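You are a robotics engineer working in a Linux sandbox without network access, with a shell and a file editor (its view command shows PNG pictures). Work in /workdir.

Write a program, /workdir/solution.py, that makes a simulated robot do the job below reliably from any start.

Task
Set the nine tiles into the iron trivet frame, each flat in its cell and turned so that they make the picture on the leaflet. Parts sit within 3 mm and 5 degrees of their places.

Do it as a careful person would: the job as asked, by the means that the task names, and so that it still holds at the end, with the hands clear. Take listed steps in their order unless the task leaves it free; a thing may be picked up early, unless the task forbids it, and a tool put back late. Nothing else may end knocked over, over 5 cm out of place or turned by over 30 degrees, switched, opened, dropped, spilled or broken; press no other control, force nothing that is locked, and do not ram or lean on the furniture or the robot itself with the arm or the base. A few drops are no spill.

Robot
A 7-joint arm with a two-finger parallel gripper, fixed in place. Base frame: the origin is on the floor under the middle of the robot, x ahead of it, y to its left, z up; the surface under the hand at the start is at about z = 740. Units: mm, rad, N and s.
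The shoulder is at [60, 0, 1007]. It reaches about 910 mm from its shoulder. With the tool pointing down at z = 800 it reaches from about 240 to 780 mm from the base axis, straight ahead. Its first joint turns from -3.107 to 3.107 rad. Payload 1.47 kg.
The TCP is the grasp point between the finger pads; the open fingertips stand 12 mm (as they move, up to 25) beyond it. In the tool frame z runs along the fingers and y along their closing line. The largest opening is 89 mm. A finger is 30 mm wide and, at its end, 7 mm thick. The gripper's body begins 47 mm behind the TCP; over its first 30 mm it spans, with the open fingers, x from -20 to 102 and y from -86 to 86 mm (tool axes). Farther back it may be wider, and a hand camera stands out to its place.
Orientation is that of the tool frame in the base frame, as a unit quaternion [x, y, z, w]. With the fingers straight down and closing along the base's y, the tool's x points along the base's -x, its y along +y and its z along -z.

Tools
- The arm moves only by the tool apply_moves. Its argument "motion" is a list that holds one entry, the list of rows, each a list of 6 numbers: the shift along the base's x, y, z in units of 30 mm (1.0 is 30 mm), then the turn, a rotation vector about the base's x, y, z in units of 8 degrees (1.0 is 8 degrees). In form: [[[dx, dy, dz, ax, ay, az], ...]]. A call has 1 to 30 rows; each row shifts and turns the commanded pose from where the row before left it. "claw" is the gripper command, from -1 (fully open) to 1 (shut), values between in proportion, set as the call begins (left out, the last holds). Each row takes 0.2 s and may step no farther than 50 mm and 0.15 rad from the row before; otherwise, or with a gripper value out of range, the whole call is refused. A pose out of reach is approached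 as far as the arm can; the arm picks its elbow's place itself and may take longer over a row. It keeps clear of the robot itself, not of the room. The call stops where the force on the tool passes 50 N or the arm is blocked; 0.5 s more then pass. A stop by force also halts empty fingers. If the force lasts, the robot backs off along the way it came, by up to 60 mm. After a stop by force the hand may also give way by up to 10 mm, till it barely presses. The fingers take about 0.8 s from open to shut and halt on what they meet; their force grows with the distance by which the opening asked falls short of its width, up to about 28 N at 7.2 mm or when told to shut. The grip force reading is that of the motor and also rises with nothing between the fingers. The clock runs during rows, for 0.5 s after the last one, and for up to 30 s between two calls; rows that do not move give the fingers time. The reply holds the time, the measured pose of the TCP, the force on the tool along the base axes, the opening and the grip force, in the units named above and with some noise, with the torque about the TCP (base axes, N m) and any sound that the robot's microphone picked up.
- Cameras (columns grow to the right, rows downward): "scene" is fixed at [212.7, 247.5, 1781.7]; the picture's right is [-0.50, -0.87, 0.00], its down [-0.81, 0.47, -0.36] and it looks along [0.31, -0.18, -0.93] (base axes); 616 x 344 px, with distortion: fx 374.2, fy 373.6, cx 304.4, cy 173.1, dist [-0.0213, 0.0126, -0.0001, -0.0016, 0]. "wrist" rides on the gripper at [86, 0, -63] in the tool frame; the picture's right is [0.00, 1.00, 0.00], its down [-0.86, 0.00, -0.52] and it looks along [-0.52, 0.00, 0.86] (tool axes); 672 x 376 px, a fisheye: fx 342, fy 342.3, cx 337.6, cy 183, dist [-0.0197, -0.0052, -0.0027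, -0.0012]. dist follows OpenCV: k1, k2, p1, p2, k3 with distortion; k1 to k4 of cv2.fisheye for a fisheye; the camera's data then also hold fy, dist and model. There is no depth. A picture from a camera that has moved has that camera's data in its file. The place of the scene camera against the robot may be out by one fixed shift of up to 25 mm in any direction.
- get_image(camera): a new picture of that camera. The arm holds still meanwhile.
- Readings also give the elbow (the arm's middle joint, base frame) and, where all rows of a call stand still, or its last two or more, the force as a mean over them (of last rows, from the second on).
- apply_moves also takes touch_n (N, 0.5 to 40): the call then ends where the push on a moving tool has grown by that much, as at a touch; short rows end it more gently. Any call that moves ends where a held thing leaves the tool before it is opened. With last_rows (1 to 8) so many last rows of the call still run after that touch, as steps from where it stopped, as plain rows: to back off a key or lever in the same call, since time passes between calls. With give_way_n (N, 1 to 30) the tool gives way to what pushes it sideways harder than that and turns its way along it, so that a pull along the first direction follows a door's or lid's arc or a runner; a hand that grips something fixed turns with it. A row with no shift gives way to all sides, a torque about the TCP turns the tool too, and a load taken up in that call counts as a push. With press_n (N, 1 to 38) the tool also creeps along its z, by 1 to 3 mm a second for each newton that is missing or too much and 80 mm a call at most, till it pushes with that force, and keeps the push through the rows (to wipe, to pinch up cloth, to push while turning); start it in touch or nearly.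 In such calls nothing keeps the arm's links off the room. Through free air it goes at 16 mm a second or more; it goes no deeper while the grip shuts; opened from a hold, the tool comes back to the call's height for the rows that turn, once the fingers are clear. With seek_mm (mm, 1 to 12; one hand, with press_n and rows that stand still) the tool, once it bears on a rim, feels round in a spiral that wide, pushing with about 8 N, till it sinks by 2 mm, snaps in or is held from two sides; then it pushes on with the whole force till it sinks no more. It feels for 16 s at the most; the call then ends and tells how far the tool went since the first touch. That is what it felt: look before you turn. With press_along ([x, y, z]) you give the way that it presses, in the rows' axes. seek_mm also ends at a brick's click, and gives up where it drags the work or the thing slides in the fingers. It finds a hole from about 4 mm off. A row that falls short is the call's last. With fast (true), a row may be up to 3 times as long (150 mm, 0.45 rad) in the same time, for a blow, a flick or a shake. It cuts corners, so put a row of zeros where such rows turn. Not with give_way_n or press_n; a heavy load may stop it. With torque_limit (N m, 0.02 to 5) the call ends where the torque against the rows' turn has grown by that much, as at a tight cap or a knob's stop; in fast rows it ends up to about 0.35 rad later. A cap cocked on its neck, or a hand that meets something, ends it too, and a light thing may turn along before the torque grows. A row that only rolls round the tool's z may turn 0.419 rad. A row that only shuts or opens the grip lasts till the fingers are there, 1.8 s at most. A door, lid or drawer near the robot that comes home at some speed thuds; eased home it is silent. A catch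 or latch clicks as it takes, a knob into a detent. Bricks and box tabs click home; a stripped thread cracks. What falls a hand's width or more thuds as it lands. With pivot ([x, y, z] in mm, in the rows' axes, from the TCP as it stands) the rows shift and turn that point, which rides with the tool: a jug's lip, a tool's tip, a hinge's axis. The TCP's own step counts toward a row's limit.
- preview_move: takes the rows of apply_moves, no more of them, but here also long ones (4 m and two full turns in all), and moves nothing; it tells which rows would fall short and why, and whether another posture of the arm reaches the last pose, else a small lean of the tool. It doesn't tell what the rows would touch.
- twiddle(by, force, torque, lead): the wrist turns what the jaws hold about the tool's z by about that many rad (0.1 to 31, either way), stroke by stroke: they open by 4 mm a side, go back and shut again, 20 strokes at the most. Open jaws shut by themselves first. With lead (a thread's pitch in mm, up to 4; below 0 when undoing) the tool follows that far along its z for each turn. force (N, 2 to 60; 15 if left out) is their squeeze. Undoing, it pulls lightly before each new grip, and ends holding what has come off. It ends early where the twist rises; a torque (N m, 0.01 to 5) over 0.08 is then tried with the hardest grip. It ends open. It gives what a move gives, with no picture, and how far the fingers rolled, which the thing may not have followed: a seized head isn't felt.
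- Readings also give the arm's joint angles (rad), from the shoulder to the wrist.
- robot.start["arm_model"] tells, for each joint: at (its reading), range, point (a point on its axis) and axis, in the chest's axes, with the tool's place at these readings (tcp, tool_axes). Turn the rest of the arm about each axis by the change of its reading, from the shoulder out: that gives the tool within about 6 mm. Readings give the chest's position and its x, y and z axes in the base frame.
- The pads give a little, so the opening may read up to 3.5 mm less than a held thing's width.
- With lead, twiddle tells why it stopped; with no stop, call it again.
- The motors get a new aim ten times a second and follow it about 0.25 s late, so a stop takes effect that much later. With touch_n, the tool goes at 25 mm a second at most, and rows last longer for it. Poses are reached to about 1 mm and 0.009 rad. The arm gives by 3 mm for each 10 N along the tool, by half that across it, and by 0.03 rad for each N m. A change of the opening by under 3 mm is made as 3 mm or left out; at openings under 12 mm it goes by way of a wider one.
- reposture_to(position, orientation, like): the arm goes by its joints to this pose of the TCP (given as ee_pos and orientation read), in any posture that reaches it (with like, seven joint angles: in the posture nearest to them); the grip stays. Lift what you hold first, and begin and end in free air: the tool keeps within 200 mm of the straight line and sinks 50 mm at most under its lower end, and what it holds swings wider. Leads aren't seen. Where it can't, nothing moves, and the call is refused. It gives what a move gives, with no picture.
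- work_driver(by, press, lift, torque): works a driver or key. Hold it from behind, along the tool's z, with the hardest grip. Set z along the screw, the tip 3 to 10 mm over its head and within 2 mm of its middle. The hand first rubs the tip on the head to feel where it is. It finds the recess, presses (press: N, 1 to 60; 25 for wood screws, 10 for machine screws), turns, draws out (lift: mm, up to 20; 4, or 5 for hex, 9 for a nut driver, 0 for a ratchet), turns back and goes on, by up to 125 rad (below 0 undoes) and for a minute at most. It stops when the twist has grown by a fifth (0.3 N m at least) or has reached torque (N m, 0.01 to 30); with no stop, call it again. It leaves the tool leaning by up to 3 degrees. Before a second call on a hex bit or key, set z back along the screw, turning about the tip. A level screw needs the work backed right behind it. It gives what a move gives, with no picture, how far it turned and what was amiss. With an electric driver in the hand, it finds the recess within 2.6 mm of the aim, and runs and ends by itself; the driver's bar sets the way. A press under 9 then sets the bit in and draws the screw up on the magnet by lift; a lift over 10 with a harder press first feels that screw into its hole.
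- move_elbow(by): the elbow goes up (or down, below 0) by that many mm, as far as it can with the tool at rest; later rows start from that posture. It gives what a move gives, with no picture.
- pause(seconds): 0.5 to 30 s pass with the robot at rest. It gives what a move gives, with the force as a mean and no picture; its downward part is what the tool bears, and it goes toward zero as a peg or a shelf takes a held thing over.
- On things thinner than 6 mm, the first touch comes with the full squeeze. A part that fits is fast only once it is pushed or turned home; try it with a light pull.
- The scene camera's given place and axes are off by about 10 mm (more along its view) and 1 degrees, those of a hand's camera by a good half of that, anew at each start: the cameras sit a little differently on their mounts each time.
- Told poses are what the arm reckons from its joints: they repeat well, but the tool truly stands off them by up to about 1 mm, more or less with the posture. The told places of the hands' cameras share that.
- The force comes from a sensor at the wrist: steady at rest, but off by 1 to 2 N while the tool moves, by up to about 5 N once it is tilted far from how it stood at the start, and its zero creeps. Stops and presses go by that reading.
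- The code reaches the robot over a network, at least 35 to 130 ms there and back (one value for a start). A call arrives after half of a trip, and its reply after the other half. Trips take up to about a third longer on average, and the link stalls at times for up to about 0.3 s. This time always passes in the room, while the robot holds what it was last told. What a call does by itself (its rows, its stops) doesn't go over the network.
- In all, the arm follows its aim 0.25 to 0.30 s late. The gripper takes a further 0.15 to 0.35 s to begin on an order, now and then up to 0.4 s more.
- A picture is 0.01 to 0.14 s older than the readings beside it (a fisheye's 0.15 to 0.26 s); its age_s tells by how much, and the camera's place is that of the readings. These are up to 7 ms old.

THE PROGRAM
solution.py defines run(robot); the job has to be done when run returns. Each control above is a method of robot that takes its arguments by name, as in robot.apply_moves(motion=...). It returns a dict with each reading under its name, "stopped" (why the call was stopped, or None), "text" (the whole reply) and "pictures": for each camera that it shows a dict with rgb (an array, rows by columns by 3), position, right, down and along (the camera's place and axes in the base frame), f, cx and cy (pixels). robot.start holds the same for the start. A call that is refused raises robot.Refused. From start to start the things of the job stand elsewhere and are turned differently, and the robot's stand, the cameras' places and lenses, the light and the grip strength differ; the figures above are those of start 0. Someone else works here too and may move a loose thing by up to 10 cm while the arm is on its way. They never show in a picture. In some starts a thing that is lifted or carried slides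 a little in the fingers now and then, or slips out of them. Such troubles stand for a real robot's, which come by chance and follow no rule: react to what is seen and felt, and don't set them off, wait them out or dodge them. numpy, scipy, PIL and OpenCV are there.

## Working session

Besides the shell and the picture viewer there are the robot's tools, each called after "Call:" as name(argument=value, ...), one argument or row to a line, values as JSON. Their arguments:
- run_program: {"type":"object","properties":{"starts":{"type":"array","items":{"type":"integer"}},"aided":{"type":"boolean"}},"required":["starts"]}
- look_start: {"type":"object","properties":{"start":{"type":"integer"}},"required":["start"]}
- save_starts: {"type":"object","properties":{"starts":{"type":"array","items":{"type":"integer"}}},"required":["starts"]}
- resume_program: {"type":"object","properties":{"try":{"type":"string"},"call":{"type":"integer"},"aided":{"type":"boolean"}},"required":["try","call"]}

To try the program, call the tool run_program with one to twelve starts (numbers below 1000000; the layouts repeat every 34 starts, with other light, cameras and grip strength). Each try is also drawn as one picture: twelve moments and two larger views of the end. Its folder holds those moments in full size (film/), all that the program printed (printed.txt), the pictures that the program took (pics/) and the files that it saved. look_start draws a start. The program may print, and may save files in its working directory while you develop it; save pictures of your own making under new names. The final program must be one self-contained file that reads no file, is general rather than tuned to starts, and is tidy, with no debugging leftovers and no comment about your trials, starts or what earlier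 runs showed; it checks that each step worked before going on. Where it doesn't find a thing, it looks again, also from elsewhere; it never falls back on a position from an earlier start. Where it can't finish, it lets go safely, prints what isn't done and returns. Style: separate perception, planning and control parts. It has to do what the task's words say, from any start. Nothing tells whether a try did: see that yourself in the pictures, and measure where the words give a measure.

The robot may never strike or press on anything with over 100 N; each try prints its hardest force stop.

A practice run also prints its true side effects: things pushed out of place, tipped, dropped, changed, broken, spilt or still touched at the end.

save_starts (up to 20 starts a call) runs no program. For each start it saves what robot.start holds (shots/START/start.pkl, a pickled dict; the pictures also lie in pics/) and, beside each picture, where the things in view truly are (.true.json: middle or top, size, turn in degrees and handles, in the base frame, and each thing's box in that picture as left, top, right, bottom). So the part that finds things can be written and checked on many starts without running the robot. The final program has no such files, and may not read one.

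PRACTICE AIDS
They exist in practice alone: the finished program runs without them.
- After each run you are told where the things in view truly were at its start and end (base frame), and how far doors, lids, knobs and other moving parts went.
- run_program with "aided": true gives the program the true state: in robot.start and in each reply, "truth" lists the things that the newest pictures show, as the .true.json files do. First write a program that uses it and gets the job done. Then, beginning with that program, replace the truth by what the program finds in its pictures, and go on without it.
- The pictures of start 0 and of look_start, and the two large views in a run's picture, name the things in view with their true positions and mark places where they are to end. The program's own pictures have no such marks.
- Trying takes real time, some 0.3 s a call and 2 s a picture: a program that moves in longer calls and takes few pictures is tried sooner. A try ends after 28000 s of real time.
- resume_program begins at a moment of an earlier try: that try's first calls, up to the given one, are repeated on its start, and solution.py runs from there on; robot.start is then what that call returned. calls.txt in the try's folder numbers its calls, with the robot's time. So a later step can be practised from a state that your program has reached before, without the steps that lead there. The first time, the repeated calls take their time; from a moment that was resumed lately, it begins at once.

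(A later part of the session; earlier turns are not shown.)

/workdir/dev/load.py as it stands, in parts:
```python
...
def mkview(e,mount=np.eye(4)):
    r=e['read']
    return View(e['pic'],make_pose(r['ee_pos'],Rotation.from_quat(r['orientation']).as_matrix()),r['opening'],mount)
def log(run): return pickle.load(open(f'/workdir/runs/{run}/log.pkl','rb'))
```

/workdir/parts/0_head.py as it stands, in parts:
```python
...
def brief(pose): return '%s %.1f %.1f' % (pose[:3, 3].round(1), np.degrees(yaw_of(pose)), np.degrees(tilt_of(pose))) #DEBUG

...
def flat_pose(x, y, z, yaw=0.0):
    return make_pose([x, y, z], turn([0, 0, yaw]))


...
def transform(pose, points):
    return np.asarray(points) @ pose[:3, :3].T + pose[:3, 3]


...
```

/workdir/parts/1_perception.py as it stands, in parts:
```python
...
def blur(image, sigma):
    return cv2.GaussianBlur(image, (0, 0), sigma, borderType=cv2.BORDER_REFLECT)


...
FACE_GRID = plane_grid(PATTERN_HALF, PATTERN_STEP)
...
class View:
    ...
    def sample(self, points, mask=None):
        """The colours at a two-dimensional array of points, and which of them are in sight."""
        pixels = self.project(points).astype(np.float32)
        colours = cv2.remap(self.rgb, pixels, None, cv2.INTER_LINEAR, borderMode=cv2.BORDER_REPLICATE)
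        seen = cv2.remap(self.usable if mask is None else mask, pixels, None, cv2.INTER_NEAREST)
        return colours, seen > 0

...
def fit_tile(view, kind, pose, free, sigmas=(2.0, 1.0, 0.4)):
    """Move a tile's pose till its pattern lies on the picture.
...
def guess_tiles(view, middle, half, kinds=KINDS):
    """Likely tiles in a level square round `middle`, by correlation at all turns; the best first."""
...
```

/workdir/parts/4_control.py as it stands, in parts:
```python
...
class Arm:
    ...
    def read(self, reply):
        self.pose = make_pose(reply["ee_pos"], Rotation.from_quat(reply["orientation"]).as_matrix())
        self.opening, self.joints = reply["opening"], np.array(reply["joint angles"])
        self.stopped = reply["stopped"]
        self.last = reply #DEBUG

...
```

```bash
cd /workdir && cat parts/3_planning.py
```

```text
# =============================================================================
# Planning
# =============================================================================

OPEN_WIDTH = 60.0
SLIDE_WIDTH = 20.0
GRIP_DEPTH = 4.5
LEANING_GRIP_DEPTH = 8.0
LEANS = np.radians([0, 15, 25, 35, 45, 55])
CLEAR_Z = TABLE_Z + 45.0
SEARCH_Z = TABLE_Z + 170.0
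SURVEY_Z = TABLE_Z + 390.0


@dataclass
class Scene:
    """What is known of the table, with the last views from above and the tool poses already tried on tiles."""
    frame: np.ndarray
    leaflet: np.ndarray
    views: list
    filled: set
    loose: list = field(default_factory=list)
    tried: list = field(default_factory=list)

    def empty_cells(self, kind=None):
        return [cell for cell in CELLS if cell not in self.filled and kind in (None, kind_for(cell))]

    def lacks_tiles(self):
        return any(sum(tile.kind == kind for tile in self.loose) < len(self.empty_cells(kind)) for kind in KINDS)

    def strays(self):
        """The loose tiles that lie on the frame or on one another."""
        return [tile for tile in self.loose if tile.pose[2, 3] > LYING_Z + 1]

    def forget(self, pose):
        self.loose = [tile for tile in self.loose if spacing(tile.pose, pose) > 20]

    def note(self, tiles):
        """Take in fresh sightings; they replace what was known at their places."""
        tiles = [tile for tile in tiles if not any(tile.lies_like(seated.kind, seated.pose, 12, 0.3)
                                                   for seated in seated_tiles(self.frame, self.filled))]
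        for tile in tiles:
            self.forget(tile.pose)
        self.loose += tiles

    def low_solids(self, but=None):
        scrolls = shifted(self.frame, [0, 0, -2])
        tiles = [tile for tile in self.loose + seated_tiles(self.frame, self.filled) if tile is not but]
        return [block(self.frame, FRAME_HALF, FRAME_HALF),
                block(scrolls, SCROLL_REACH, SCROLL_HALF_WIDTH),
                block(scrolls, SCROLL_HALF_WIDTH, SCROLL_REACH),
                *(block(tile.pose, TILE_HALF, TILE_HALF) for tile in tiles)]


# ---- The arm's reach and the hand's room ------------------------------------

DOWN = np.diag([1.0, -1.0, -1.0])
JOINT_POINTS = SHOULDER + [[0, 0, 0], [0, 0, 0], [0, 0, 293], [52.5, 0, 293],
                           [-25, 0, 635.5], [-25, 0, 635.5], [-101, 0, 732.5]]
JOINT_AXES = np.eye(3)[[2, 1, 2, 1, 2, 1, 2]]
JOINT_RANGES = np.array([[-1.8, 1.8], [-1.0, 1.9], [-1, 1], [0.58, 3.05], [-1.5, 1.5], [-1.0, 2.6], [-2.85, 2.85]])
TOOL_AT_ZERO = make_pose(SHOULDER + [-101, 0, 882.3], np.diag([-1.0, -1.0, 1.0]))
LINK_RADIUS = 60.0
HAND_BODY = np.vstack([box_surface((-15, 15), (-52, 52), (-47, -15), 15),
                       box_surface((-20, 102), (-86, 86), (-77, -47), 15),
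                       box_surface((-45, 105), (-70, 70), (-140, -77), 25),
                       box_surface((-50, 50), (-50, 50), (-300, -140), 25)])
FINGER = np.vstack([box_surface((-FINGER_HALF_WIDTH, FINGER_HALF_WIDTH), (0, 7), (-9, 0), 3.5),
                    box_surface((-FINGER_HALF_WIDTH, FINGER_HALF_WIDTH), (0, 12), (-36, -10), 6)])


def tool_rotation(yaw, lean=0.0):
    """Fingers down, the camera's side toward `yaw`; a lean tips the fingers toward that side."""
    return turn([0, 0, yaw]) @ DOWN @ turn([0, lean, 0])


def arm_chain(joints):
    """The tool's pose, and a point on each joint and its axis."""
    pose, points, axes = np.eye(4), [], []
    for angle, point, axis in zip(joints, JOINT_POINTS, JOINT_AXES):
        points.append(transform(pose, point))
        axes.append(pose[:3, :3] @ axis)
        rotation = turn(angle * axis)
        pose = pose @ make_pose(point - rotation @ point, rotation)
    return pose @ TOOL_AT_ZERO, np.array(points), np.array(axes)


def solve_arm(tool):
    """The joint angles that reach a pose with the elbow upright and well within their ranges, or None."""
    joints = np.array([bearing_of(tool), 0.6, 0, 1.4, 0, 1.0, wrap(bearing_of(tool) - yaw_of(tool))])
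    for _ in range(25):
        pose, points, axes = arm_chain(joints)
        error = np.r_[tool[:3, 3] - pose[:3, 3], 200 * turn_vector(tool[:3, :3] @ pose[:3, :3].T)]
        if np.linalg.norm(error) < 0.3:
            return joints if np.all((JOINT_RANGES[:, 0] < joints) & (joints < JOINT_RANGES[:, 1])) else None
        jacobian = np.hstack([np.cross(axes, pose[:3, 3] - points), 200 * axes]).T * [1, 1, 0, 1, 1, 1, 1]
        step = jacobian.T @ np.linalg.solve(jacobian @ jacobian.T + 9 * np.eye(6), error)
        joints = joints + step * min(1.0, 0.5 / np.abs(step).max())
        joints[3] = max(joints[3], 0.5)
    return None


def hand_points(tool, opening):
    finger = FINGER + [0, opening / 2, fingertip_reach(opening)]
    return transform(tool, np.vstack([finger, finger * [1, -1, 1], HAND_BODY]))


def lowest_point(tool, opening):
    return hand_points(tool, opening)[:, 2].min()


def room_to_leaflet(scene, tool, opening):
    """How far hand and forearm stay from the leaflet (minus infinity out of reach), and the joint angles."""
    joints = solve_arm(tool)
    if joints is None:
        return -np.inf, None
    leaflet, points = leaflet_solid(scene.leaflet), arm_chain(joints)[1]
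    forearm = np.linspace(points[3], points[5], 12)
    return min(leaflet.distance(hand_points(tool, opening)), leaflet.distance(forearm) - LINK_RADIUS), joints


def room_below(scene, tool, opening, but=None):
    """How far the hand stays from the frame and the tiles."""
    hand = hand_points(tool, opening)
    return min(solid.distance(hand) for solid in scene.low_solids(but))


def strain(scene, tool, opening=OPEN_WIDTH):
    """How awkward a pose is: nought with room all round, infinite if it can't be taken."""
    room, joints = room_to_leaflet(scene, tool, opening)
    if room < 2:
        return np.inf
    return ((max(0, 35 - room) / 11) ** 2 + 3 * max(0, 0.8 - joints[3]) + max(0, abs(joints[4]) - 0.7)
            + 2 * max(0, abs(joints[6]) - 2.2))


# ---- Ways to move a tile ----------------------------------------------------

TILE_FOOT = box_surface((-TILE_HALF, TILE_HALF), (-TILE_HALF, TILE_HALF), (-TILE_THICKNESS, 1 - TILE_THICKNESS), 10)


@dataclass
class Move:
    """A tile goes to a cell, or else aside. `hold` is the tool's pose in the tile's axes.

    A move with a `slide_to` pose slides the tile there under the fingertips; any other carries it.
    """
    cost: float
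    tile: Tile
    hold: np.ndarray
    cell: tuple = None
    quarters: int = 0
    slide_to: np.ndarray = None

    def tool_on(self, tile):
        return (tile.pose if self.slide_to is None else levelled(tile.pose)) @ self.hold


def grip_pose(quarters, lean):
    """Fingertips on two opposite edges of a tile, and no deeper than the rim of its cell allows."""
    rotation, tip = tool_rotation(quarters * QUARTER, lean), fingertip_reach(2 * TILE_HALF)
    place = -rotation @ [-FINGER_HALF_WIDTH * np.sin(2 * lean), 0, tip]
    drop = (rotation @ [-FINGER_HALF_WIDTH, 0, tip])[2]
    return make_pose([*place[:2], -drop - (LEANING_GRIP_DEPTH if lean else GRIP_DEPTH)], rotation)


def press_pose(yaw, lean):
    """Both fingertips in the middle of a tile's face."""
    rotation = tool_rotation(yaw, lean)
    return make_pose(-rotation @ [-FINGER_HALF_WIDTH * np.sign(lean), 0, fingertip_reach(SLIDE_WIDTH)], rotation)


def lifted(tool, tile_pose):
    """The tool's pose once it has raised a tile from there till it passes over all others."""
    return shifted(tool, [0, 0, max(CLEAR_Z - transform(tile_pose, TILE_FOOT)[:, 2].min(), 25)])


def hold_cost(scene, tile_pose, hold, opening=OPEN_WIDTH):
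    """The strain at a tile and above it, and more for each time that this has been tried."""
    tool = tile_pose @ hold
    cost = strain(scene, tool, opening)
    if cost < np.inf:
        cost += strain(scene, lifted(tool, tile_pose), opening)
    return cost + 5 * sum(np.all(np.less(mismatch(tool, earlier), (8, 0.12))) for earlier in scene.tried)


def grip_cost(scene, tile, grip):
    tool = tile.pose @ grip
    below = min(room_below(scene, tool, OPEN_WIDTH, tile), room_below(scene, tool, 2 * TILE_HALF, tile))
    if below < -2.5 or lowest_point(tool, 2 * TILE_HALF) < TABLE_Z:
        return np.inf
    return (max(0, 5 - below) / 2.5) ** 2 + hold_cost(scene, tile.pose, grip)


def seating_cost(scene, seat, grip):
    """A finger that comes down on a neighbour makes the tile fall the last few mm, which costs more."""
    return hold_cost(scene, seat, grip, 2 * TILE_HALF) + 2 * (room_below(scene, seat @ grip, 2 * TILE_HALF) < -1)


def easy_grips(scene, tile):
    """From how many sides a tile can be taken upright and with ease."""
    return sum(grip_cost(scene, tile, grip_pose(quarters, 0)) < 1 for quarters in range(4))


def carries(scene, tile, lean):
    """The ways to take a tile at that lean straight to a cell, and to take it just to lay it aside."""
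    strays = [other for other in scene.strays() if other is not tile]
    cells = [cell for cell in scene.empty_cells(tile.kind)
             if all(spacing(seat_pose(scene.frame, cell), stray.pose) > 75 for stray in strays)]
    for grip in (grip_pose(quarters, lean) for quarters in range(4)):
        cost = grip_cost(scene, tile, grip) + 4 * lean
        if cost == np.inf:
            continue
        if tile in scene.strays():
            yield Move(cost + 8, tile, grip)
        elif cells:
            yield Move(cost + (28 if easy_grips(scene, tile) >= 3 else 8), tile, grip)
        for cell, quarters in itertools.product(cells, range(4 if tile.kind == "sunflower" else 1)):
            seat = seat_pose(scene.frame, cell) @ flat_pose(0, 0, 0, quarters * QUARTER)
            way = spacing(tile.pose, seat) / 300 + abs(wrap(yaw_of(seat) - yaw_of(tile.pose))) / 6
            yield Move(cost + way + seating_cost(scene, seat, grip) + (30 if lean else 0), tile, grip, cell, quarters)


def slides(scene, tile, goals, leans, cell=None):
    """The ways to slide a tile to one of these poses, each given with its cost, by the handiest holds."""
    start, holds = levelled(tile.pose), []
    for spin, lean in itertools.product(np.radians(np.arange(-150, 151, 30)), leans):
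        hold = press_pose(bearing_of(start) + spin - yaw_of(start), lean)
        holds.append((hold_cost(scene, start, hold) + 4 * lean + abs(spin) / 10, hold))
    for (effort, hold), (cost, goal) in itertools.product(sorted(holds, key=lambda entry: entry[0])[:4], goals):
        yield Move(cost + effort + strain(scene, goal @ hold), tile, hold, cell, slide_to=goal)


def nudges(scene, tile):
    """The ways to slide home a tile that lies nearly as it should in a cell."""
    for cell in scene.empty_cells(tile.kind):
        seat = Tile(tile.kind, levelled(seat_pose(scene.frame, cell))).pose_like(tile.pose)
        off, turned = spacing(tile.pose, seat), abs(wrap(yaw_of(tile.pose) - yaw_of(seat)))
        if off < 30 and turned < 0.7:
            yield from slides(scene, tile, [(off / 2 + 25 * turned - 4, seat)], LEANS[:1], cell)


def drags(scene, tile):
    """The ways to slide a tile that is hard to take along the table, to where it is easier or at least nearer."""
    solids = scene.low_solids(tile) + [leaflet_solid(scene.leaflet)]

    def room(pose):
        return min(solid.distance(transform(pose, TILE_FOOT)) for solid in solids)

    if tile in scene.strays() or easy_grips(scene, tile):
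        return
    least, goals = min(room(tile.pose), 5) - 0.5, []
    for way in compass(12):
        path = (shifted(tile.pose, [*(distance * way), 0]) for distance in range(5, 151, 5))
        for goal in list(itertools.takewhile(lambda pose: room(pose) > least, path))[4::5]:
            moved = Tile(tile.kind, goal)
            after = replace(scene, loose=[moved if other is tile else other for other in scene.loose])
            cost = min(10 + (goal[0, 3] - tile.pose[0, 3]) / 20,
                       *(grip_cost(after, moved, grip_pose(quarters, 0)) for quarters in range(4)))
            goals.append((12 + cost + spacing(goal, tile.pose) / 50, goal))
    yield from slides(scene, tile, goals, LEANS[:5])


def plan_move(scene):
    """The best next move: tiles astray come first, then the leaflet's order. None if there is none."""
    def least_cost():
        return min((move.cost for move in moves), default=np.inf)

    kind = next(kind for kind in KINDS if scene.empty_cells(kind))
    for tiles in (scene.strays(), [tile for tile in scene.loose if tile.kind == kind]):
        moves = [move for tile in tiles for move in [*nudges(scene, tile), *carries(scene, tile, 0)]]
        for lean in LEANS[1:]:
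            if least_cost() > 8 + 4 * lean:
                moves += [move for tile in tiles for move in carries(scene, tile, lean)]
        if least_cost() > 14:
            moves += [move for tile in tiles for move in drags(scene, tile)]
        if least_cost() < np.inf:
            return min(moves, key=lambda move: move.cost)
    return None


def plan_lay_down(scene, grip, near):
    """A bare place on the table near a pose, where a held tile can be taken again from any side. Or None."""
    places = [(SHOULDER[:2] + radius * np.array([np.cos(bearing), np.sin(bearing)]), bearing)
              for radius in np.arange(380, 681, 30) for bearing in np.radians(np.arange(-48, 49, 3))]
    wanted = SHOULDER[:2] + (near[:2, 3] - SHOULDER[:2]) * (1 + tilt_of(grip))
    for place, bearing in sorted(places, key=lambda entry: np.linalg.norm(entry[0] - wanted)):
        pose = flat_pose(*place, LYING_Z, bearing - yaw_of(grip))
        middle = pose[None, :3, 3]
        if (min(solid.distance(middle) for solid in scene.low_solids()) > 60
                and leaflet_solid(scene.leaflet).distance(middle) > 110
                and strain(scene, pose @ grip) < 1 and is_bare(scene.views, place)):
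            return pose
    return None


# ---- Viewpoints and paths ---------------------------------------------------

def survey_poses(attempt):
    """Poses high above everything that show the whole table; each attempt looks from other places."""
    radius, offset = [(450, 0), (520, 14), (400, -14)][attempt % 3]
    stops = [(-34, 0, 30), (-26, 80, 50), (0, 80, 50), (0, 0, 30), (34, 0, 30), (26, 80, 50)]
    poses = []
    for bearing, farther, lean in stops:
        bearing = np.radians(bearing + offset)
        place = SHOULDER[:2] + (radius + farther) * np.array([np.cos(bearing), np.sin(bearing)])
        poses.append(make_pose([*place, SURVEY_Z], tool_rotation(bearing, np.radians(lean))))
    return poses


def drawn_back(pose, distance):
    """The pose moved that far toward the robot, but not too near to it."""
    return shifted(pose, [-np.clip(pose[0, 3] - 340, 0, distance), 0, 0])


def viewpoints(scene, wanted):
    """The wanted poses, each drawn back as far as it takes to have room, or left out."""
    for pose in wanted:
        options = (drawn_back(pose, distance) for distance in (0, 20, 40, 70, 100, 150))
        yield from itertools.islice((option for option in options if strain(scene, option, FULL_OPENING) < 2), 1)


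def frame_viewpoints(scene, spins_and_heights):
    """Poses over the frame's middle; each is given by the hand's turn in quarters and a height over the rim."""
    return viewpoints(scene, [scene.frame @ make_pose([0, 0, height], tool_rotation(quarters * QUARTER))
                              for quarters, height in spins_and_heights])


def search_viewpoints(scene, tool):
    """Poses that show the table round that pose of the tool, first as it stands and then from other sides."""
    rotations = [tool[:3, :3]] + [tool_rotation(bearing_of(tool) + spin) for spin in (1.7, 0, -1.7)]
    return viewpoints(scene, [make_pose([*tool[:2, 3], SEARCH_Z], rotation) for rotation in rotations])


def blend(start, goal, step, angle_step=0.12):
    """Poses in a straight line to the goal; the hand turns the way that its last joint allows."""
    def numbers(pose):
        swing = turn_vector(tool_rotation(yaw_of(pose)).T @ pose[:3, :3])
        return np.r_[pose[:3, 3], bearing_of(pose) + wrap(yaw_of(pose) - bearing_of(pose)), swing]

    first, last = numbers(start), numbers(goal)
    count = int(np.ceil(max(np.linalg.norm((last - first)[:3]) / step,
                            (abs(last[3] - first[3]) + np.linalg.norm((last - first)[4:])) / angle_step, 1)))
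    rows = np.linspace(first, last, count + 1)[1:]
    return [make_pose(row[:3], tool_rotation(row[3]) @ turn(row[4:])) for row in rows]


def plan_path(scene, start, goal, opening, step, keep_lean):
    """Poses from start to goal that stay in reach and clear of the leaflet, or None."""
    def via(pose, distance):
        pose = drawn_back(pose, distance)
        return pose if keep_lean or not distance else make_pose(pose[:3, 3], tool_rotation(yaw_of(pose)))

    enough = min([25] + [room_to_leaflet(scene, pose, opening)[0] - 1 for pose in (start, goal)])
    best, best_room = None, 0.0
    for out, back in sorted(itertools.product((0, 60, 120, 200), repeat=2), key=sum):
        corners = [start, via(start, out), via(goal, back), goal]
        path = [pose for a, b in zip(corners, corners[1:]) if not np.allclose(a, b)
                for pose in blend(a, b, step)] or [goal]
        room = np.inf
        for pose in path[::-2]:
            room = min(room, room_to_leaflet(scene, pose, opening)[0])
            if room <= best_room:
                break
        if room > best_room:
            best, best_room = path, room
        if best_room >= max(enough, 2):
            break
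    return best
```

```bash
cd /workdir && cat parts/4_control.py
```

```text
# =============================================================================
# Control
# =============================================================================

ROW_MM = 30.0
ROW_RAD = np.radians(8.0)
MOST_ROWS = 30
SETTLING_ROWS = 3
TOUCH_N = 3.0
PRESS_N = 5.0


class Trouble(Exception):
    """A step did not work out; the job takes stock and goes on."""


class Arm:
    """The robot's controls in terms of poses. `aim` is the pose that was last commanded."""

    def __init__(self, robot):
        self.robot = robot
        self.read(robot.start)
        self.aim = self.pose

    def read(self, reply):
        self.pose = make_pose(reply["ee_pos"], Rotation.from_quat(reply["orientation"]).as_matrix())
        self.opening, self.joints = reply["opening"], np.array(reply["joint angles"])
        self.stopped = reply["stopped"]
        self.last = reply #DEBUG

    def call(self, control, **arguments):
        try:
            self.read(control(**arguments))
        except self.robot.Refused as refusal:
            raise Trouble(f"a move was refused: {refusal}") from refusal

    def holds_tile(self):
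        return abs(self.opening - 2 * TILE_HALF) < 4.5

    def picture(self):
        return self.robot.get_image(camera="wrist")["pictures"]["wrist"]

    def send(self, poses, opening=None, **options):
        """Step through these poses, as far as the arm gets before it is stopped."""
        floor = min(TABLE_Z - (6.0 if options else 0.0), lowest_point(self.aim, self.opening) - 0.1)
        if min(lowest_point(pose, self.opening) for pose in poses) < floor:
            raise Trouble("a move would have run into the table")
        if opening is not None:
            options["claw"] = float(np.clip(1 - 2 * opening / FULL_OPENING, -1, 1))
        for first in range(0, len(poses), MOST_ROWS):
            part = poses[first:first + MOST_ROWS]
            rows = [np.r_[(b[:3, 3] - a[:3, 3]) / ROW_MM, turn_vector(b[:3, :3] @ a[:3, :3].T) / ROW_RAD].tolist()
                    for a, b in zip([self.aim] + part, part)]
            self.call(self.robot.apply_moves, motion=[rows], **options)
            print('   move', len(rows), options, 'to', brief(part[-1]), 'err', (self.pose[:3, 3] - part[-1][:3, 3]).round(1), np.degrees(turn_vector(self.pose[:3, :3] @ part[-1][:3, :3].T)).round(1), 'q', self.joints.round(2), 'o', self.opening, 'F', self.last['ft_force'], 't', self.last['t'], self.stopped or '', file=LOG) #DEBUG
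            self.track(part[-1])
            if self.stopped:
                return

    def track(self, wanted):
        """Keep the aim in step with the robot's own, which moves when a call presses or ends early."""
        off, turned = mismatch(self.pose, wanted)
        if not self.stopped and off < 2.5 and turned < 0.02:
            self.aim = shifted(wanted, 0.25 * (self.pose[:3, 3] - wanted[:3, 3]))
        elif spacing(self.pose, wanted) < 2 and turned < 0.02:
            self.aim = at_height(wanted, self.pose[2, 3])
        else:
            self.aim = self.pose
        if off > 15 or turned > 0.1:
            self.stopped = self.stopped or "the arm fell short"

    def move(self, poses, opening=None, settle=False):
        """Go through free air; with `settle` the arm is at rest for a picture afterward."""
        self.send(poses + poses[-1:] * (SETTLING_ROWS if settle else 0), opening)
        if self.stopped:
            raise Trouble(self.stopped)

    def rise(self, distance, settle=False):
        self.move(blend(self.aim, shifted(self.aim, [0, 0, distance]), 12), settle=settle)

    def feel_down(self, goal, before, beyond):
        """Go over the goal and down till a touch, slowly from `before` above it to `beyond` below it.

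        Returns how far above the goal the tool has come to rest.
        """
        above, slow = at_height(goal, self.aim[2, 3]), shifted(goal, [0, 0, before])
        self.send(blend(self.aim, above, 5, 0.04) + blend(above, slow, 10)
                  + blend(slow, shifted(goal, [0, 0, -beyond]), 1.0), touch_n=TOUCH_N)
        return self.pose[2, 3] - goal[2, 3]

    def rub(self, poses):
        """Step through these poses while pressing down lightly."""
        self.send([self.aim] * 2 + poses + poses[-1:] * 2, press_n=PRESS_N, press_along=[0, 0, -1])

    def set_fingers(self, opening):
        self.send([self.aim] * 2, opening)

    def reposture(self, pose):
        """Go by the joints to a pose high above the table, and end with the elbow upright."""
        self.call(self.robot.reposture_to, position=pose[:3, 3].tolist(), like=solve_arm(pose).tolist(),
                  orientation=Rotation.from_matrix(pose[:3, :3]).as_quat().tolist())
        print('   reposture', brief(self.pose), self.joints, self.stopped, file=LOG) #DEBUG
        self.track(pose)
```

```bash
cd /workdir && cat parts/5_job.py
```

```text
# =============================================================================
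# The job
# =============================================================================

MOST_STEPS = 90
MOST_SURVEYS = 12


class GiveUp(Exception):
    """The job can't be finished."""


class Job:
    """`held` is the tile in the hand, in the tool's axes; `lost_at` is where the tool was at the last setback."""

    def __init__(self, arm):
        self.arm = arm
        self.mount = np.eye(4)
        self.scene = None
        self.held = None
        self.lost_at = None
        self.frame_in_doubt = True
        self.surveys = 0
        self.shots = [] #DEBUG

    def work(self):
        for _ in range(MOST_STEPS):
            try:
                if self.lost_at is not None:
                    self.recover()
                elif self.frame_in_doubt:
                    self.survey()
                elif self.scene.empty_cells():
                    self.step()
                elif self.check_all():
                    return
            except Trouble as trouble:
                print("Setback:", trouble)
                print("TROUBLE", trouble, file=LOG) #DEBUG
                self.lost_at = self.arm.aim
        raise GiveUp("too many steps went wrong")

    def step(self):
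        """Bring one tile nearer to its place."""
        if abs(self.arm.joints[2]) > 1.1:
            self.go_aloft(survey_poses(0)[3])
        move = plan_move(self.scene)
        if move is None:
            self.survey()
            return
        print('PLAN', move.tile.kind, brief(move.tile.pose), 'hold', brief(move.hold), move.cell, 'cost %.1f' % move.cost, '' if move.slide_to is None else 'SLIDE ' + brief(move.slide_to), file=LOG) #DEBUG
        try:
            if move.slide_to is not None:
                self.slide(move)
            else:
                self.carry(move)
        finally:
            self.scene.tried.append(move.tool_on(move.tile))

    # ---- Getting about and looking ------------------------------------------

    def travel(self, goal, opening=None, settle=True):
        holding = self.held is not None
        path = plan_path(self.scene, self.arm.aim, goal, opening or self.arm.opening, 25 if holding else 35, holding)
        if path is None:
            raise Trouble("there is no clear way")
        self.arm.move(path, opening, settle)

    def go_aloft(self, pose):
        """Leave the table for a pose above everything on it, and set the elbow upright."""
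        start = self.arm.aim
        if self.scene is None:
            self.arm.send(blend(start, at_height(start, max(start[2, 3], SURVEY_Z)), 35), FULL_OPENING)
        else:
            self.travel(pose, FULL_OPENING, settle=False)
        self.arm.reposture(pose)

    def look(self):
        picture = self.arm.picture()
        self.shots.append(dict(pic=dict(picture), read={k: v for k, v in self.arm.last.items() if k not in ('pictures', 'arm_model')}, mount=self.mount)) #DEBUG
        print('  picture', len(self.shots) - 1, file=LOG) #DEBUG
        return View(picture, self.arm.pose, self.arm.opening, self.mount)

    def look_round(self, middle, half):
        """Take a picture, and note and return the loose tiles in a square round that point."""
        tiles = find_tiles(self.look(), middle, half, self.scene.frame, self.scene.leaflet, free=True)
        print('  seen', [(tile.kind, brief(tile.pose), round(tile.score, 2)) for tile in tiles], file=LOG) #DEBUG
        tiles = [steadied(tile) for tile in tiles]
        self.scene.note(tiles)
        return [tile for tile in tiles if tile in self.scene.loose]

    def survey(self):
        """Find the frame, the leaflet and the loose tiles from high above."""
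        if self.surveys == MOST_SURVEYS:
            raise GiveUp("what is needed can't be found or reached")
        poses, views = survey_poses(self.surveys), []
        self.surveys += 1
        self.go_aloft(poses[0])
        for pose in poses:
            self.arm.move(blend(self.arm.aim, pose, 40), settle=True)
            views.append(self.look())
        frame = find_frame(views)
        if frame is None:
            raise Trouble("the frame isn't in sight")
        if self.frame_in_doubt or spacing(frame, self.scene.frame) > 8:
            self.calibrate(views, frame)
        for view in views:
            view.set_mount(self.mount)
        scene = self.scene
        leaflet = find_leaflet(views, scene.frame)
        scene.leaflet = scene.leaflet if leaflet is None else leaflet
        scene.views, scene.loose = views, []
        scene.note(distinct([tile for view in views
                             for tile in find_tiles(view, [*MAP_MIDDLE, LYING_Z], 600, scene.frame, scene.leaflet)]))
        print('SURVEY frame', brief(scene.frame), 'leaflet', brief(scene.leaflet), len(scene.loose), [(tile.kind, brief(tile.pose), round(tile.score, 2)) for tile in scene.loose], file=LOG) #DEBUG

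    def calibrate(self, views, frame):
        """Learn from the frame's outline how the camera sits on the hand and just where the frame stands."""
        self.frame_in_doubt = True
        filled = self.scene.filled if self.scene else set()
        mount, frame, _ = fit_mount(views, frame, filled, self.mount, (20, 10, 6))
        leaflet = find_leaflet(views, frame)
        if leaflet is None:
            raise Trouble("the leaflet isn't in sight")
        self.scene = Scene(frame, leaflet, views, filled, tried=self.scene.tried if self.scene else [])
        close_views = []
        for pose in frame_viewpoints(self.scene, [(1, 120), (1, 60), (0, 100), (-1, 60), (-1, 120)]):
            self.travel(pose)
            close_views.append(self.look())
        if len(close_views) < 3:
            raise Trouble("the frame is out of reach")
        mount, frame, share = fit_mount(close_views, frame, filled, mount, (20, 10, 5, 3))
        if share < 0.6:
            raise Trouble("the views of the frame don't agree")
        self.mount, self.scene.frame, self.frame_in_doubt = mount, frame, False

    # ---- Moving a tile ------------------------------------------------------

    def approach(self, move):
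        """Go over the tile of a move and return it as it shows from there."""
        tile = move.tile
        self.travel(lifted(move.tool_on(tile), tile.pose), OPEN_WIDTH)
        for seen in self.look_round(tile.pose[:3, 3], 70):
            if seen.lies_like(tile.kind, tile.pose, 25, 0.6):
                seen.pose = seen.pose_like(tile.pose)
                return seen
        self.scene.loose = [other for other in self.scene.loose if other is not tile]
        raise Trouble(f"a {tile.kind} tile isn't where it was")

    def carry(self, move):
        """Take a tile by its edges to its cell or aside, unless it lies so that another plan is better."""
        arm, tile = self.arm, self.approach(move)
        if grip_cost(self.scene, tile, move.hold) > move.cost + 3:
            return
        tool = move.tool_on(tile)
        above = lifted(tool, tile.pose)
        if np.any(np.greater(mismatch(arm.aim, above), (6, 0.1))):
            self.travel(above, settle=False)
        if arm.feel_down(tool, 6, 0) > 2.5:
            raise Trouble("the fingers met something on the way to a tile")
        arm.set_fingers(0)
        self.scene.loose.remove(tile)
        if not arm.holds_tile():
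            raise Trouble("the fingers missed the tile")
        self.held = Tile(tile.kind, invert(move.hold))
        arm.rise(above[2, 3] - arm.aim[2, 3])
        self.check_hold()
        if move.cell is None:
            self.lay_down()
        else:
            self.seat(move.cell, move.quarters)

    def check_hold(self):
        if not self.arm.holds_tile():
            raise Trouble("the tile has slipped out")

    def carry_over(self, place, settle=True):
        self.travel(lifted(place @ invert(self.held.pose), place), settle=settle)
        self.check_hold()

    def measure_held(self):
        """Measure how the tile lies in the hand; returns the view, or None if it can't be made out."""
        view = self.look()
        tile = find_held_tile(view, self.held.kind, self.arm.pose @ self.held.pose)
        if tile is None:
            return None
        self.held = Tile(tile.kind, invert(self.arm.pose) @ tile.pose)
        return view

    def look_at_held(self):
        """Measure the held tile, if need be in other light; returns the view from the present pose."""
        view, start = self.measure_held(), self.arm.aim
        if view is not None:
            return view
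        self.travel(drawn_back(start, 60) @ flat_pose(0, 0, 0, np.copysign(0.6, -self.arm.joints[6])))
        if self.measure_held() is None:
            raise Trouble("the tile in the hand can't be made out")
        self.travel(start)
        return self.look()

    def seat(self, cell, quarters):
        """Carry the held tile over its cell, line it up by sight, lower it and let go."""
        arm, scene = self.arm, self.scene
        turned = flat_pose(0, 0, 0, quarters * QUARTER)
        seat = levelled(seat_pose(scene.frame, cell)) @ turned
        for _ in range(4):
            self.carry_over(seat)
            view = self.look_at_held()
            in_sight = [Tile(self.held.kind, arm.pose @ self.held.pose)] + seated_tiles(scene.frame, scene.filled)
            frame = fit_frame(view, scene.frame, in_sight)
            if frame is None:
                self.frame_in_doubt = True
                raise Trouble("the frame isn't where it was")
            seat = levelled(seat_pose(frame, cell)) @ turned
            goal = seat @ invert(self.held.pose)
            if spacing(goal, arm.pose) > 6 or mismatch(goal, arm.pose)[1] > 0.07:
                continue
            height = arm.feel_down(goal, 8, 2)
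            print('  down at %.1f' % height, file=LOG) #DEBUG
            if height < 8 or not arm.holds_tile():
                self.let_go()
                self.check_cell(cell)
                return
            arm.rise(20)
        raise Trouble("the tile can't be lined up with its cell")

    def lay_down(self):
        """Set the held tile on a bare part of the table."""
        self.measure_held()
        kind, grip = self.held.kind, invert(self.held.pose)
        place = plan_lay_down(self.scene, grip, self.arm.pose)
        if place is None:
            raise GiveUp("there is no bare place for a tile")
        self.carry_over(place, settle=False)
        self.arm.feel_down(place @ grip, 12, 4)
        self.check_hold()
        self.let_go()
        self.scene.note([Tile(kind, place)])

    def let_go(self):
        self.arm.set_fingers(OPEN_WIDTH)
        self.held = None
        self.arm.rise(45, settle=True)

    def slide(self, move):
        """Press on a tile's face and slide it along the table, or home if it rests on the walls of its cell."""
        arm, tile = self.arm, self.approach(move)
        if move.cell is not None:
            self.check_cells([move.cell])
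            if move.cell in self.scene.filled:
                return
        start = move.tool_on(tile)
        self.travel(lifted(start, tile.pose), settle=False)
        arm.set_fingers(SLIDE_WIDTH)
        height = arm.feel_down(start, 8, 6)
        print('  face at %.1f' % height, file=LOG) #DEBUG
        self.scene.forget(tile.pose)
        if not -5 < height < 10:
            raise Trouble("the fingertips didn't meet the tile's face")
        end = at_height(move.slide_to @ move.hold, arm.aim[2, 3])
        circle = [shifted(end, [*(1.5 * way), 0]) for way in compass(8)]
        arm.rub(blend(arm.aim, end, 4) if move.cell is None else blend(arm.aim, end, 1.5, 0.03) + circle + [end])
        arm.rise(20)
        self.let_go()
        if move.cell is None:
            self.scene.note([Tile(tile.kind, move.slide_to)])
        else:
            self.check_cell(move.cell)
            self.frame_in_doubt = move.cell not in self.scene.filled

    # ---- Checking and recovering --------------------------------------------

    def check_cells(self, cells):
        """Look at these cells from the present pose; returns those in which no tile could be made out."""
        scene, view = self.scene, self.look()
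        frame = fit_frame(view, scene.frame, seated_tiles(scene.frame, scene.filled | set(cells)))
        if frame is None:
            return set(cells)
        unseen = set()
        for cell in cells:
            seat = seat_pose(frame, cell)
            tile = fit_tile(view, kind_for(cell), seat, True, (3.0, 2.0, 1.0, 0.4))
            print('  CHECK', cell, '%.2f' % tile.score, brief(invert(seat) @ tile.pose), is_seated(tile, seat), file=LOG) #DEBUG
            if tile.score < SURE_SCORE:
                unseen.add(cell)
            elif is_seated(tile, seat):
                scene.filled.add(cell)
                scene.forget(seat)
            else:
                scene.filled.discard(cell)
                scene.note([Tile(tile.kind, scene.frame @ invert(frame) @ tile.pose, tile.score)])
        return unseen

    def check_cell(self, cell):
        """See whether a tile that was just let go lies in its cell, if need be from higher up too."""
        if not self.check_cells([cell]):
            return
        for pose in viewpoints(self.scene, [shifted(self.arm.aim, [0, 0, 60])]):
            self.travel(pose, FULL_OPENING)
        if self.check_cells([cell]):
            raise Trouble("a tile doesn't show in its cell")

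    def check_all(self):
        """Look over the finished picture; each tile has to be seen to lie right."""
        doubtful = set(CELLS)
        for pose in frame_viewpoints(self.scene, [(1, 105), (-1, 105), (0, 105), (1, 70), (-1, 70)]):
            self.travel(pose, FULL_OPENING)
            doubtful = self.check_cells(sorted(doubtful)) | (doubtful - self.scene.filled)
            if not doubtful:
                return True
        self.scene.filled -= doubtful
        return False

    def recover(self):
        """Come clear of the work, lay down what is still held, and look for what is lost, near by and then all over."""
        arm, place, self.lost_at = self.arm, self.lost_at, None
        if self.held is None or not arm.holds_tile():
            self.held = None
            arm.set_fingers(OPEN_WIDTH)
        clear = shifted(arm.aim, [0, 0, max(0, CLEAR_Z + 15 - lowest_point(arm.aim, arm.opening))])
        arm.send(blend(arm.aim, clear, 12) + blend(clear, drawn_back(clear, 20), 20))
        if self.held is not None:
            self.lay_down()
        if self.frame_in_doubt:
            return
        for pose in search_viewpoints(self.scene, place):
            self.travel(pose, FULL_OPENING)
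            self.look_round([*place[:2, 3], LYING_Z], 170)
            if not self.scene.lacks_tiles():
                return
        self.survey()

    def finish(self):
        """Set down what is held on whatever lies below, take the hand clear and tell what is left to do."""
        arm = self.arm
        try:
            if self.held is not None and arm.holds_tile():
                arm.feel_down(shifted(arm.aim, [0, 0, LYING_Z - (arm.aim @ self.held.pose)[2, 3]]), 30, 0)
                self.let_go()
            self.held = None
            if self.scene is not None:
                arm.rise(max(0, CLEAR_Z - lowest_point(arm.aim, arm.opening)))
                self.travel(survey_poses(0)[3], FULL_OPENING, settle=False)
        except Trouble as trouble:
            print("The hand could not go all the way back:", trouble)
        empty = self.scene.empty_cells() if self.scene else CELLS
        if empty:
            print("Not done:", ", ".join(f"{kind_for(cell)} tile in cell {cell}" for cell in empty))
        else:
            print("All nine tiles lie in their cells.")


def run(robot):
    job = Job(Arm(robot))
    try:
        job.work()
    except GiveUp as reason:
        print("Giving up:", reason)
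    except Exception: traceback.print_exc(file=LOG); print('CRASH', traceback.format_exc()[-600:]) #DEBUG
    job.finish()
    pickle.dump(job.shots, open('log.pkl', 'wb')) #DEBUG
```

```bash
cd /workdir && ls runs | tail -30; cat dev/load.py dev/sheet.py dev/lg.sh dev/build.py; nproc; free -g
```

```text
002_start1
004_start0
005_start0
006_start0
007_start0
007_start12
007_start18
007_start23
007_start26
007_start30
007_start5
007_start7
008_start0
009_start1
009_start2
009_start3
009_start4
009_start5
009_start6
010_start10
010_start2
010_start3
010_start7
010_start8
010_start9
import pickle,glob,sys,time
src=''.join(open(f).read() for f in sorted(glob.glob('/workdir/parts/[0-9]_*.py')))
LOG=sys.stdout
exec(compile(src,'parts','exec'))
np.set_printoptions(precision=2,suppress=True,linewidth=170)
def mkview(e,mount=np.eye(4)):
    r=e['read']
    return View(e['pic'],make_pose(r['ee_pos'],Rotation.from_quat(r['orientation']).as_matrix()),r['opening'],mount)
def log(run): return pickle.load(open(f'/workdir/runs/{run}/log.pkl','rb'))
import sys,pickle,numpy as np,cv2
L=pickle.load(open(sys.argv[1]+'/log.pkl','rb'))
idx=[int(x) for x in sys.argv[2].split(',')]; nc=int(sys.argv[3]); sc=float(sys.argv[4]) if len(sys.argv)>4 else 1
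ims=[]
for i in idx:
    im=np.zeros((376,672,3),np.uint8); r=L[i]['pic']['rgb'][...,::-1]; im[:r.shape[0],:r.shape[1]]=r
    im=cv2.resize(im,None,fx=sc,fy=sc,interpolation=cv2.INTER_CUBIC)
    cv2.putText(im,str(i),(5,20),0,.7,(0,255,255),2); ims.append(im)
while len(ims)%nc: ims.append(ims[0]*0)
cv2.imwrite('/workdir/dev/a.png',np.vstack([np.hstack(ims[i:i+nc]) for i in range(0,len(ims),nc)]))
#!/bin/bash
# lg.sh run pattern before after
grep -n "" runs/$1/log.txt | sed "s/stopped in row \([0-9]*\): the force on the tool changed.*/TOUCH row \1/; s/; the commanded pose is now.*//; s/{'claw': \(-\?[0-9]\.[0-9]\{1,2\}\)[0-9]*}/claw \1/" | grep -m${5:-1} -B$3 -A$4 -- "$2" | cut -c1-${W:-210}
import glob,sys
src=''.join(open(f).read() for f in sorted(glob.glob('/workdir/parts/[0-9]_*.py')))
if len(sys.argv)>1 and sys.argv[1]=='final':
    src=''.join(l for l in src.splitlines(True) if not l.rstrip().endswith('#DEBUG'))
elif len(sys.argv)>1:
    src+='\n\n'+open(sys.argv[1]).read()
compile(src,'s','exec')
open('/workdir/solution.py','w').write(src);print(len(src.splitlines()),'lines')
2
               total        used        free      shared  buff/cache   available
Mem:               3           0           3           0           0           3
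Swap:              0           0           0
```

```bash
cd /workdir && python dev/sheet.py runs/010_start9 25,30 2 1.2 && W=220 dev/lg.sh 010_start9 "picture 25" 3 8 2
```

```text
116:  seen [('petal', '[661.  -50.2 769.2] 0.8 0.1', 1.0), ('petal', '[ 606.7 -105.4  769.4] -89.3 0.1', 0.99), ('sunflower', '[606.  -51.1 769.1] 0.4 0.2', 0.99), ('petal', '[551.3 -51.8 768.8] -179.4 0.1', 0.98), ('pet
117:PLAN petal [528.   30.5 774.4] 62.7 2.6 hold [ 0.   0.  18.7] 0.0 0.0 (0, 1) cost 0.4 
118:   move 6 claw -0.35 to [528.   29.6 818.1] 62.7 2.6 err [-0.4 -0.4  0. ] [0.2 0.1 0.1] q [ 0.48  0.25 -0.44  2.23  0.24  0.7  -1.23] o 59.9 F [-0.2, 0.2, 0.3] t 169.4 
119:  picture 25
120:  seen []
121:TROUBLE a petal tile isn't where it was
122:   move 2 claw -0.35 to [527.9  29.5 818.1] 62.7 2.6 err [-0.2 -0.3  0.1] [ 0.2 -0.   0.1] q [ 0.48  0.25 -0.44  2.23  0.24  0.7  -1.23] o 59.9 F [-0.3, 0.3, 0.2] t 171.0 
123:   move 2 {} to [507.8  29.4 823. ] 62.7 2.6 err [-0.   0.2 -0.1] [ 0.2 -0.   0.1] q [ 0.5   0.18 -0.45  2.31  0.2   0.68 -1.2 ] o 59.9 F [-0.1, 0.3, 0.1] t 172.1 
124:   move 6 claw -1.0 to [527.9  29.5 910. ] 62.7 2.6 err [-0.1 -0.3  0. ] [ 0.2 -0.   0.1] q [ 0.5   0.07 -0.46  2.14  0.1   0.94 -1.12] o 88.8 F [-0.3, 0.5, 0.1] t 173.9 
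125:  picture 26
126:  seen [('petal', '[661.3 -50.4 768.8] 0.7 0.3', 1.0), ('sunflower', '[606.  -51.  769.1] 0.5 0.1', 0.99), ('petal', '[551.4 -51.7 768.8] -179.4 0.3', 0.99), ('petal', '[528.2  30.7 775.2] 63.0 3.6', 0.86)]
127:PLAN petal [528.2  30.7 775.2] 63.0 3.6 hold [ 0.   0.  18.7] 180.0 0.0 (0, 1) cost 0.4 
```

View /workdir/dev/a.png

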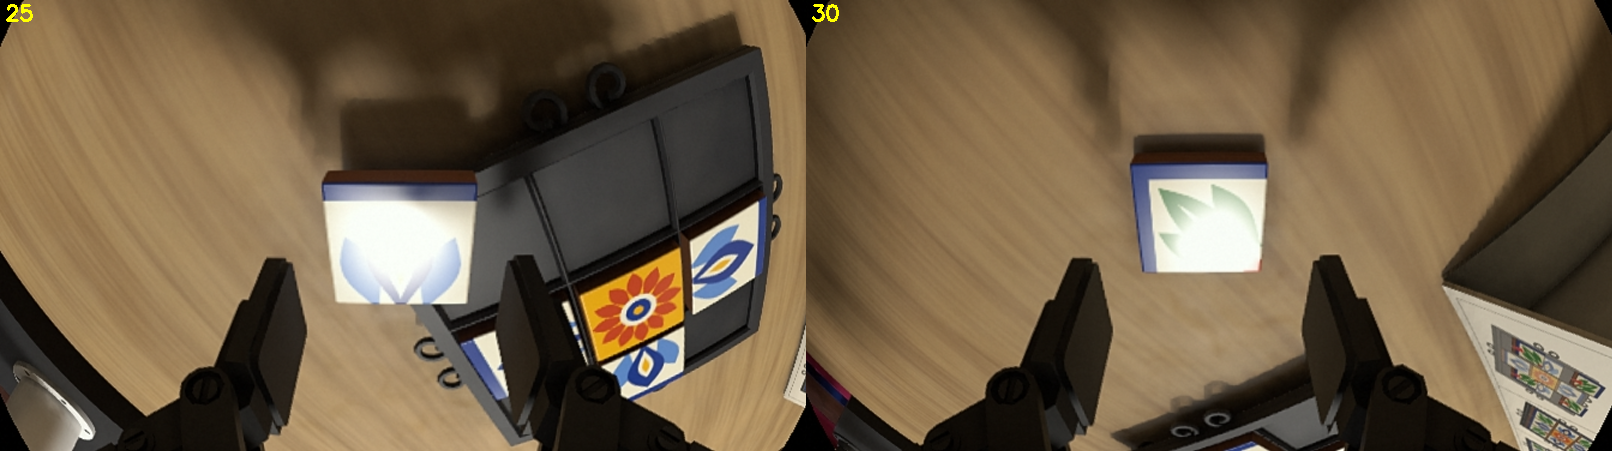

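```bash
cd /workdir && W=260 dev/lg.sh 010_start9 "picture 30" 3 14 1; cat > dev/t17.py <<'E'
exec(open('/workdir/dev/load.py').read())
L=log('010_start9')
for i,kind,p in [(25,'petal',flat_pose(528.2,30.7,775.2,np.radians(63)))]:
    v=mkview(L[i],L[i]['mount'])
    for free in (False,True):
        t=fit_tile(v,kind,p,free,(3.0,2.0,1.0,0.4)); print(i,t.score,brief(t.pose))
    c,s=v.sample(transform(p,FACE_GRID)); print(c.min(-1)[::6,::6].astype(int))
    print([(g.kind,brief(g.pose),g.score) for g in guess_tiles(v,p[:3,3],70)[:5]])
E
python dev/t17.py
```

```text
145:  CHECK (0, 1) 0.99 [-0.  -0.1 -0.1] -0.1 0.2 True
146:PLAN leaf [695.7 157.  751. ] 53.2 0.0 hold [ 0.   0.  18.7] 0.0 0.0 (1, 1) cost 2.7 
147:   move 26 claw -0.35 to [695.7 157.  814.7] 53.2 0.0 err [0.1 0.4 0.3] [ 0.2 -0.1 -0.3] q [ 0.3   0.8  -0.08  1.33  0.07  1.02 -0.72] o 59.9 F [-0.5, 0.2, 0.4] t 205.5 
148:  picture 30
149:  seen []
150:TROUBLE a leaf tile isn't where it was
151:   move 2 claw -0.35 to [695.7 157.1 814.8] 53.2 0.0 err [0.1 0.3 0.2] [ 0.2 -0.1 -0.3] q [ 0.3   0.8  -0.08  1.33  0.07  1.02 -0.72] o 59.9 F [-0.4, 0.2, 0.3] t 206.9 
152:   move 2 {} to [675.8 157.2 821.6] 53.2 0.0 err [0.5 0.2 0.4] [ 0.2 -0.3 -0.3] q [ 0.3   0.71 -0.08  1.45  0.06  0.98 -0.71] o 59.9 F [-0.2, -0.1, 0.1] t 207.9 
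153:   move 6 claw -1.0 to [695.7 157.1 910. ] 53.2 0.0 err [-0.   0.6 -0.1] [ 0.2 -0.3 -0.3] q [ 0.29  0.7  -0.07  1.21  0.05  1.23 -0.71] o 88.8 F [-0.5, 0.3, 0.3] t 209.8 
154:  picture 31
155:  seen [('leaf', '[693.8 157.  750.8] 53.0 1.3', 0.99), ('petal', '[607.    3.4 769.4] 90.3 0.1', 0.99)]
156:PLAN leaf [ 434.4 -263.6  751. ] 146.0 0.0 hold [ 0.   0.  18.7] 90.0 0.0 (-1, -1) cost 2.8 
157:   move 29 claw -0.35 to [ 434.4 -263.6  814.7] -124.0 0.0 err [-0.8  0.1 -0.5] [-0.3  0.2 -0.3] q [ 0.17  0.28 -0.79  2.27  0.31  0.69  1.33] o 59.9 F [-0.1, 0.3, 0.2] t 218.1 
158:  picture 32
159:  seen [('leaf', '[ 436.9 -260.5  751. ] 146.2 0.3', 0.99)]
160:   move 11 {'touch_n': 3.0} to [ 436.9 -260.5  769.7] -123.8 0.0 err [-0.8 -0.  -1.2] [-0.3  0.2 -0.5] q [ 0.1   0.41 -0.68  2.27  0.45  0.6   1.24] o 59.9 F [-0.4, 0.5, 0.1] t 222.0 
161:   move 2 claw 1.0 to [ 436.7 -260.5  769.4] -123.8 0.0 err [-0.5 -0.1 -0.8] [-0.3  0.2 -0.5] q [ 0.1   0.41 -0.68  2.27  0.45  0.6   1.24] o 50.0 F [-0.3, 0.4, 0.4] t 224.2 
162:   move 4 {} to [ 436.6 -260.5  814.7] -123.8 0.0 err [-0.7 -0.1  0.3] [-0.3  0.2 -0.5] q [ 0.18  0.28 -0.78  2.27  0.3   0.69  1.34] o 50.0 F [-0.7, 0.1, -0.5] t 225.7 
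25 0.6604059338569641 [528.2  31.  775.2] 63.0 0.0
25 0.6598612070083618 [528.3  31.3 775.7] 63.0 1.0
[[218 211 211 215 215 215 218 220 218 216 207 199 184 170  82]
 [217 216 218 221 170 178 184 189 213 231 223 209 190 172  92]
 [224 228 174 180 189 198 208 214 219 244 233 218 197 177  98]
 [232 174 186 195 207 219 231 241 248 248 245 232 208 184 106]
 [174 184 197 211 223 229 241 247 248 247 247 245 225 193 106]
 [236 228 223 212 229 242 248 248 248 247 247 247 245 202  99]
 [233 200 206 223 241 248 247 246 247 247 248 248 247 228 114]
 [176 193 244 246 244 248 247 247 247 248 248 248 248 243 156]
 [178 193 241 246 245 246 248 248 247 247 248 248 247 246 181]
 [237 225 210 229 245 247 247 248 247 248 247 247 248 244 190]
 [235 227 226 219 236 248 250 247 249 246 248 246 247 245 194]
 [185 194 207 220 232 239 246 247 248 247 248 248 247 242 188]
 [234 183 194 205 217 229 236 243 248 248 247 247 246 239 178]
 [224 229 185 191 199 209 216 223 227 248 246 243 241 234 162]
 [219 221 222 237 182 186 193 198 231 239 237 233 230 223 140]]
[('petal', '[528.   31.4 775.2] 60.0 0.0', np.float32(0.6910423)), ('petal', '[527.9  31.3 775.2] 70.0 0.0', np.float32(0.60510606)), ('leaf', '[533.2  28.4 775.2] -30.0 0.0', np.float32(0.5256538)), ('petal', '[556.4  56.6 775.2] -30.0 0.0', np.float32(0.4795702)), ('petal', '[555.9  55.1 775.2] -40.0 0.0', np.float32(0.45127815))]
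```

```bash
cd /workdir && cat > dev/t17.py <<'E'
exec(open('/workdir/dev/load.py').read())
import os
for run in sorted(os.listdir('runs')):
    if run[:3] not in('009','010'): continue
    L=log(run)
    m=np.array([np.percentile(cv2.blur(e['pic']['rgb'],(5,5)).reshape(-1,3),99.97,axis=0) for e in L])
    print(run,len(L),m.max(0),np.median(m,0))
E
python dev/t17.py
```

```text
009_start1 44 [255. 255. 255.] [246.  239.5 228. ]
009_start2 132 [255. 255. 255.] [254. 237. 205.]
009_start3 102 [255. 255. 255.] [239.  215.5 198. ]
009_start4 52 [255. 255. 255.] [238. 223. 192.]
009_start5 43 [255. 250. 255.] [197. 182. 169.]
009_start6 99 [255. 255. 255.] [228. 216. 181.]
010_start10 40 [255. 255. 255.] [239.  219.  188.5]
010_start2 44 [255. 255. 255.] [247.  226.6 196.5]
010_start3 50 [255. 255. 255.] [244.  230.5 213. ]
010_start7 65 [254. 251. 249.] [229. 220. 193.]
010_start8 44 [255. 255. 255.] [242.5 251.  240.5]
010_start9 52 [255. 255. 255.] [248.  245.  222.1]
```

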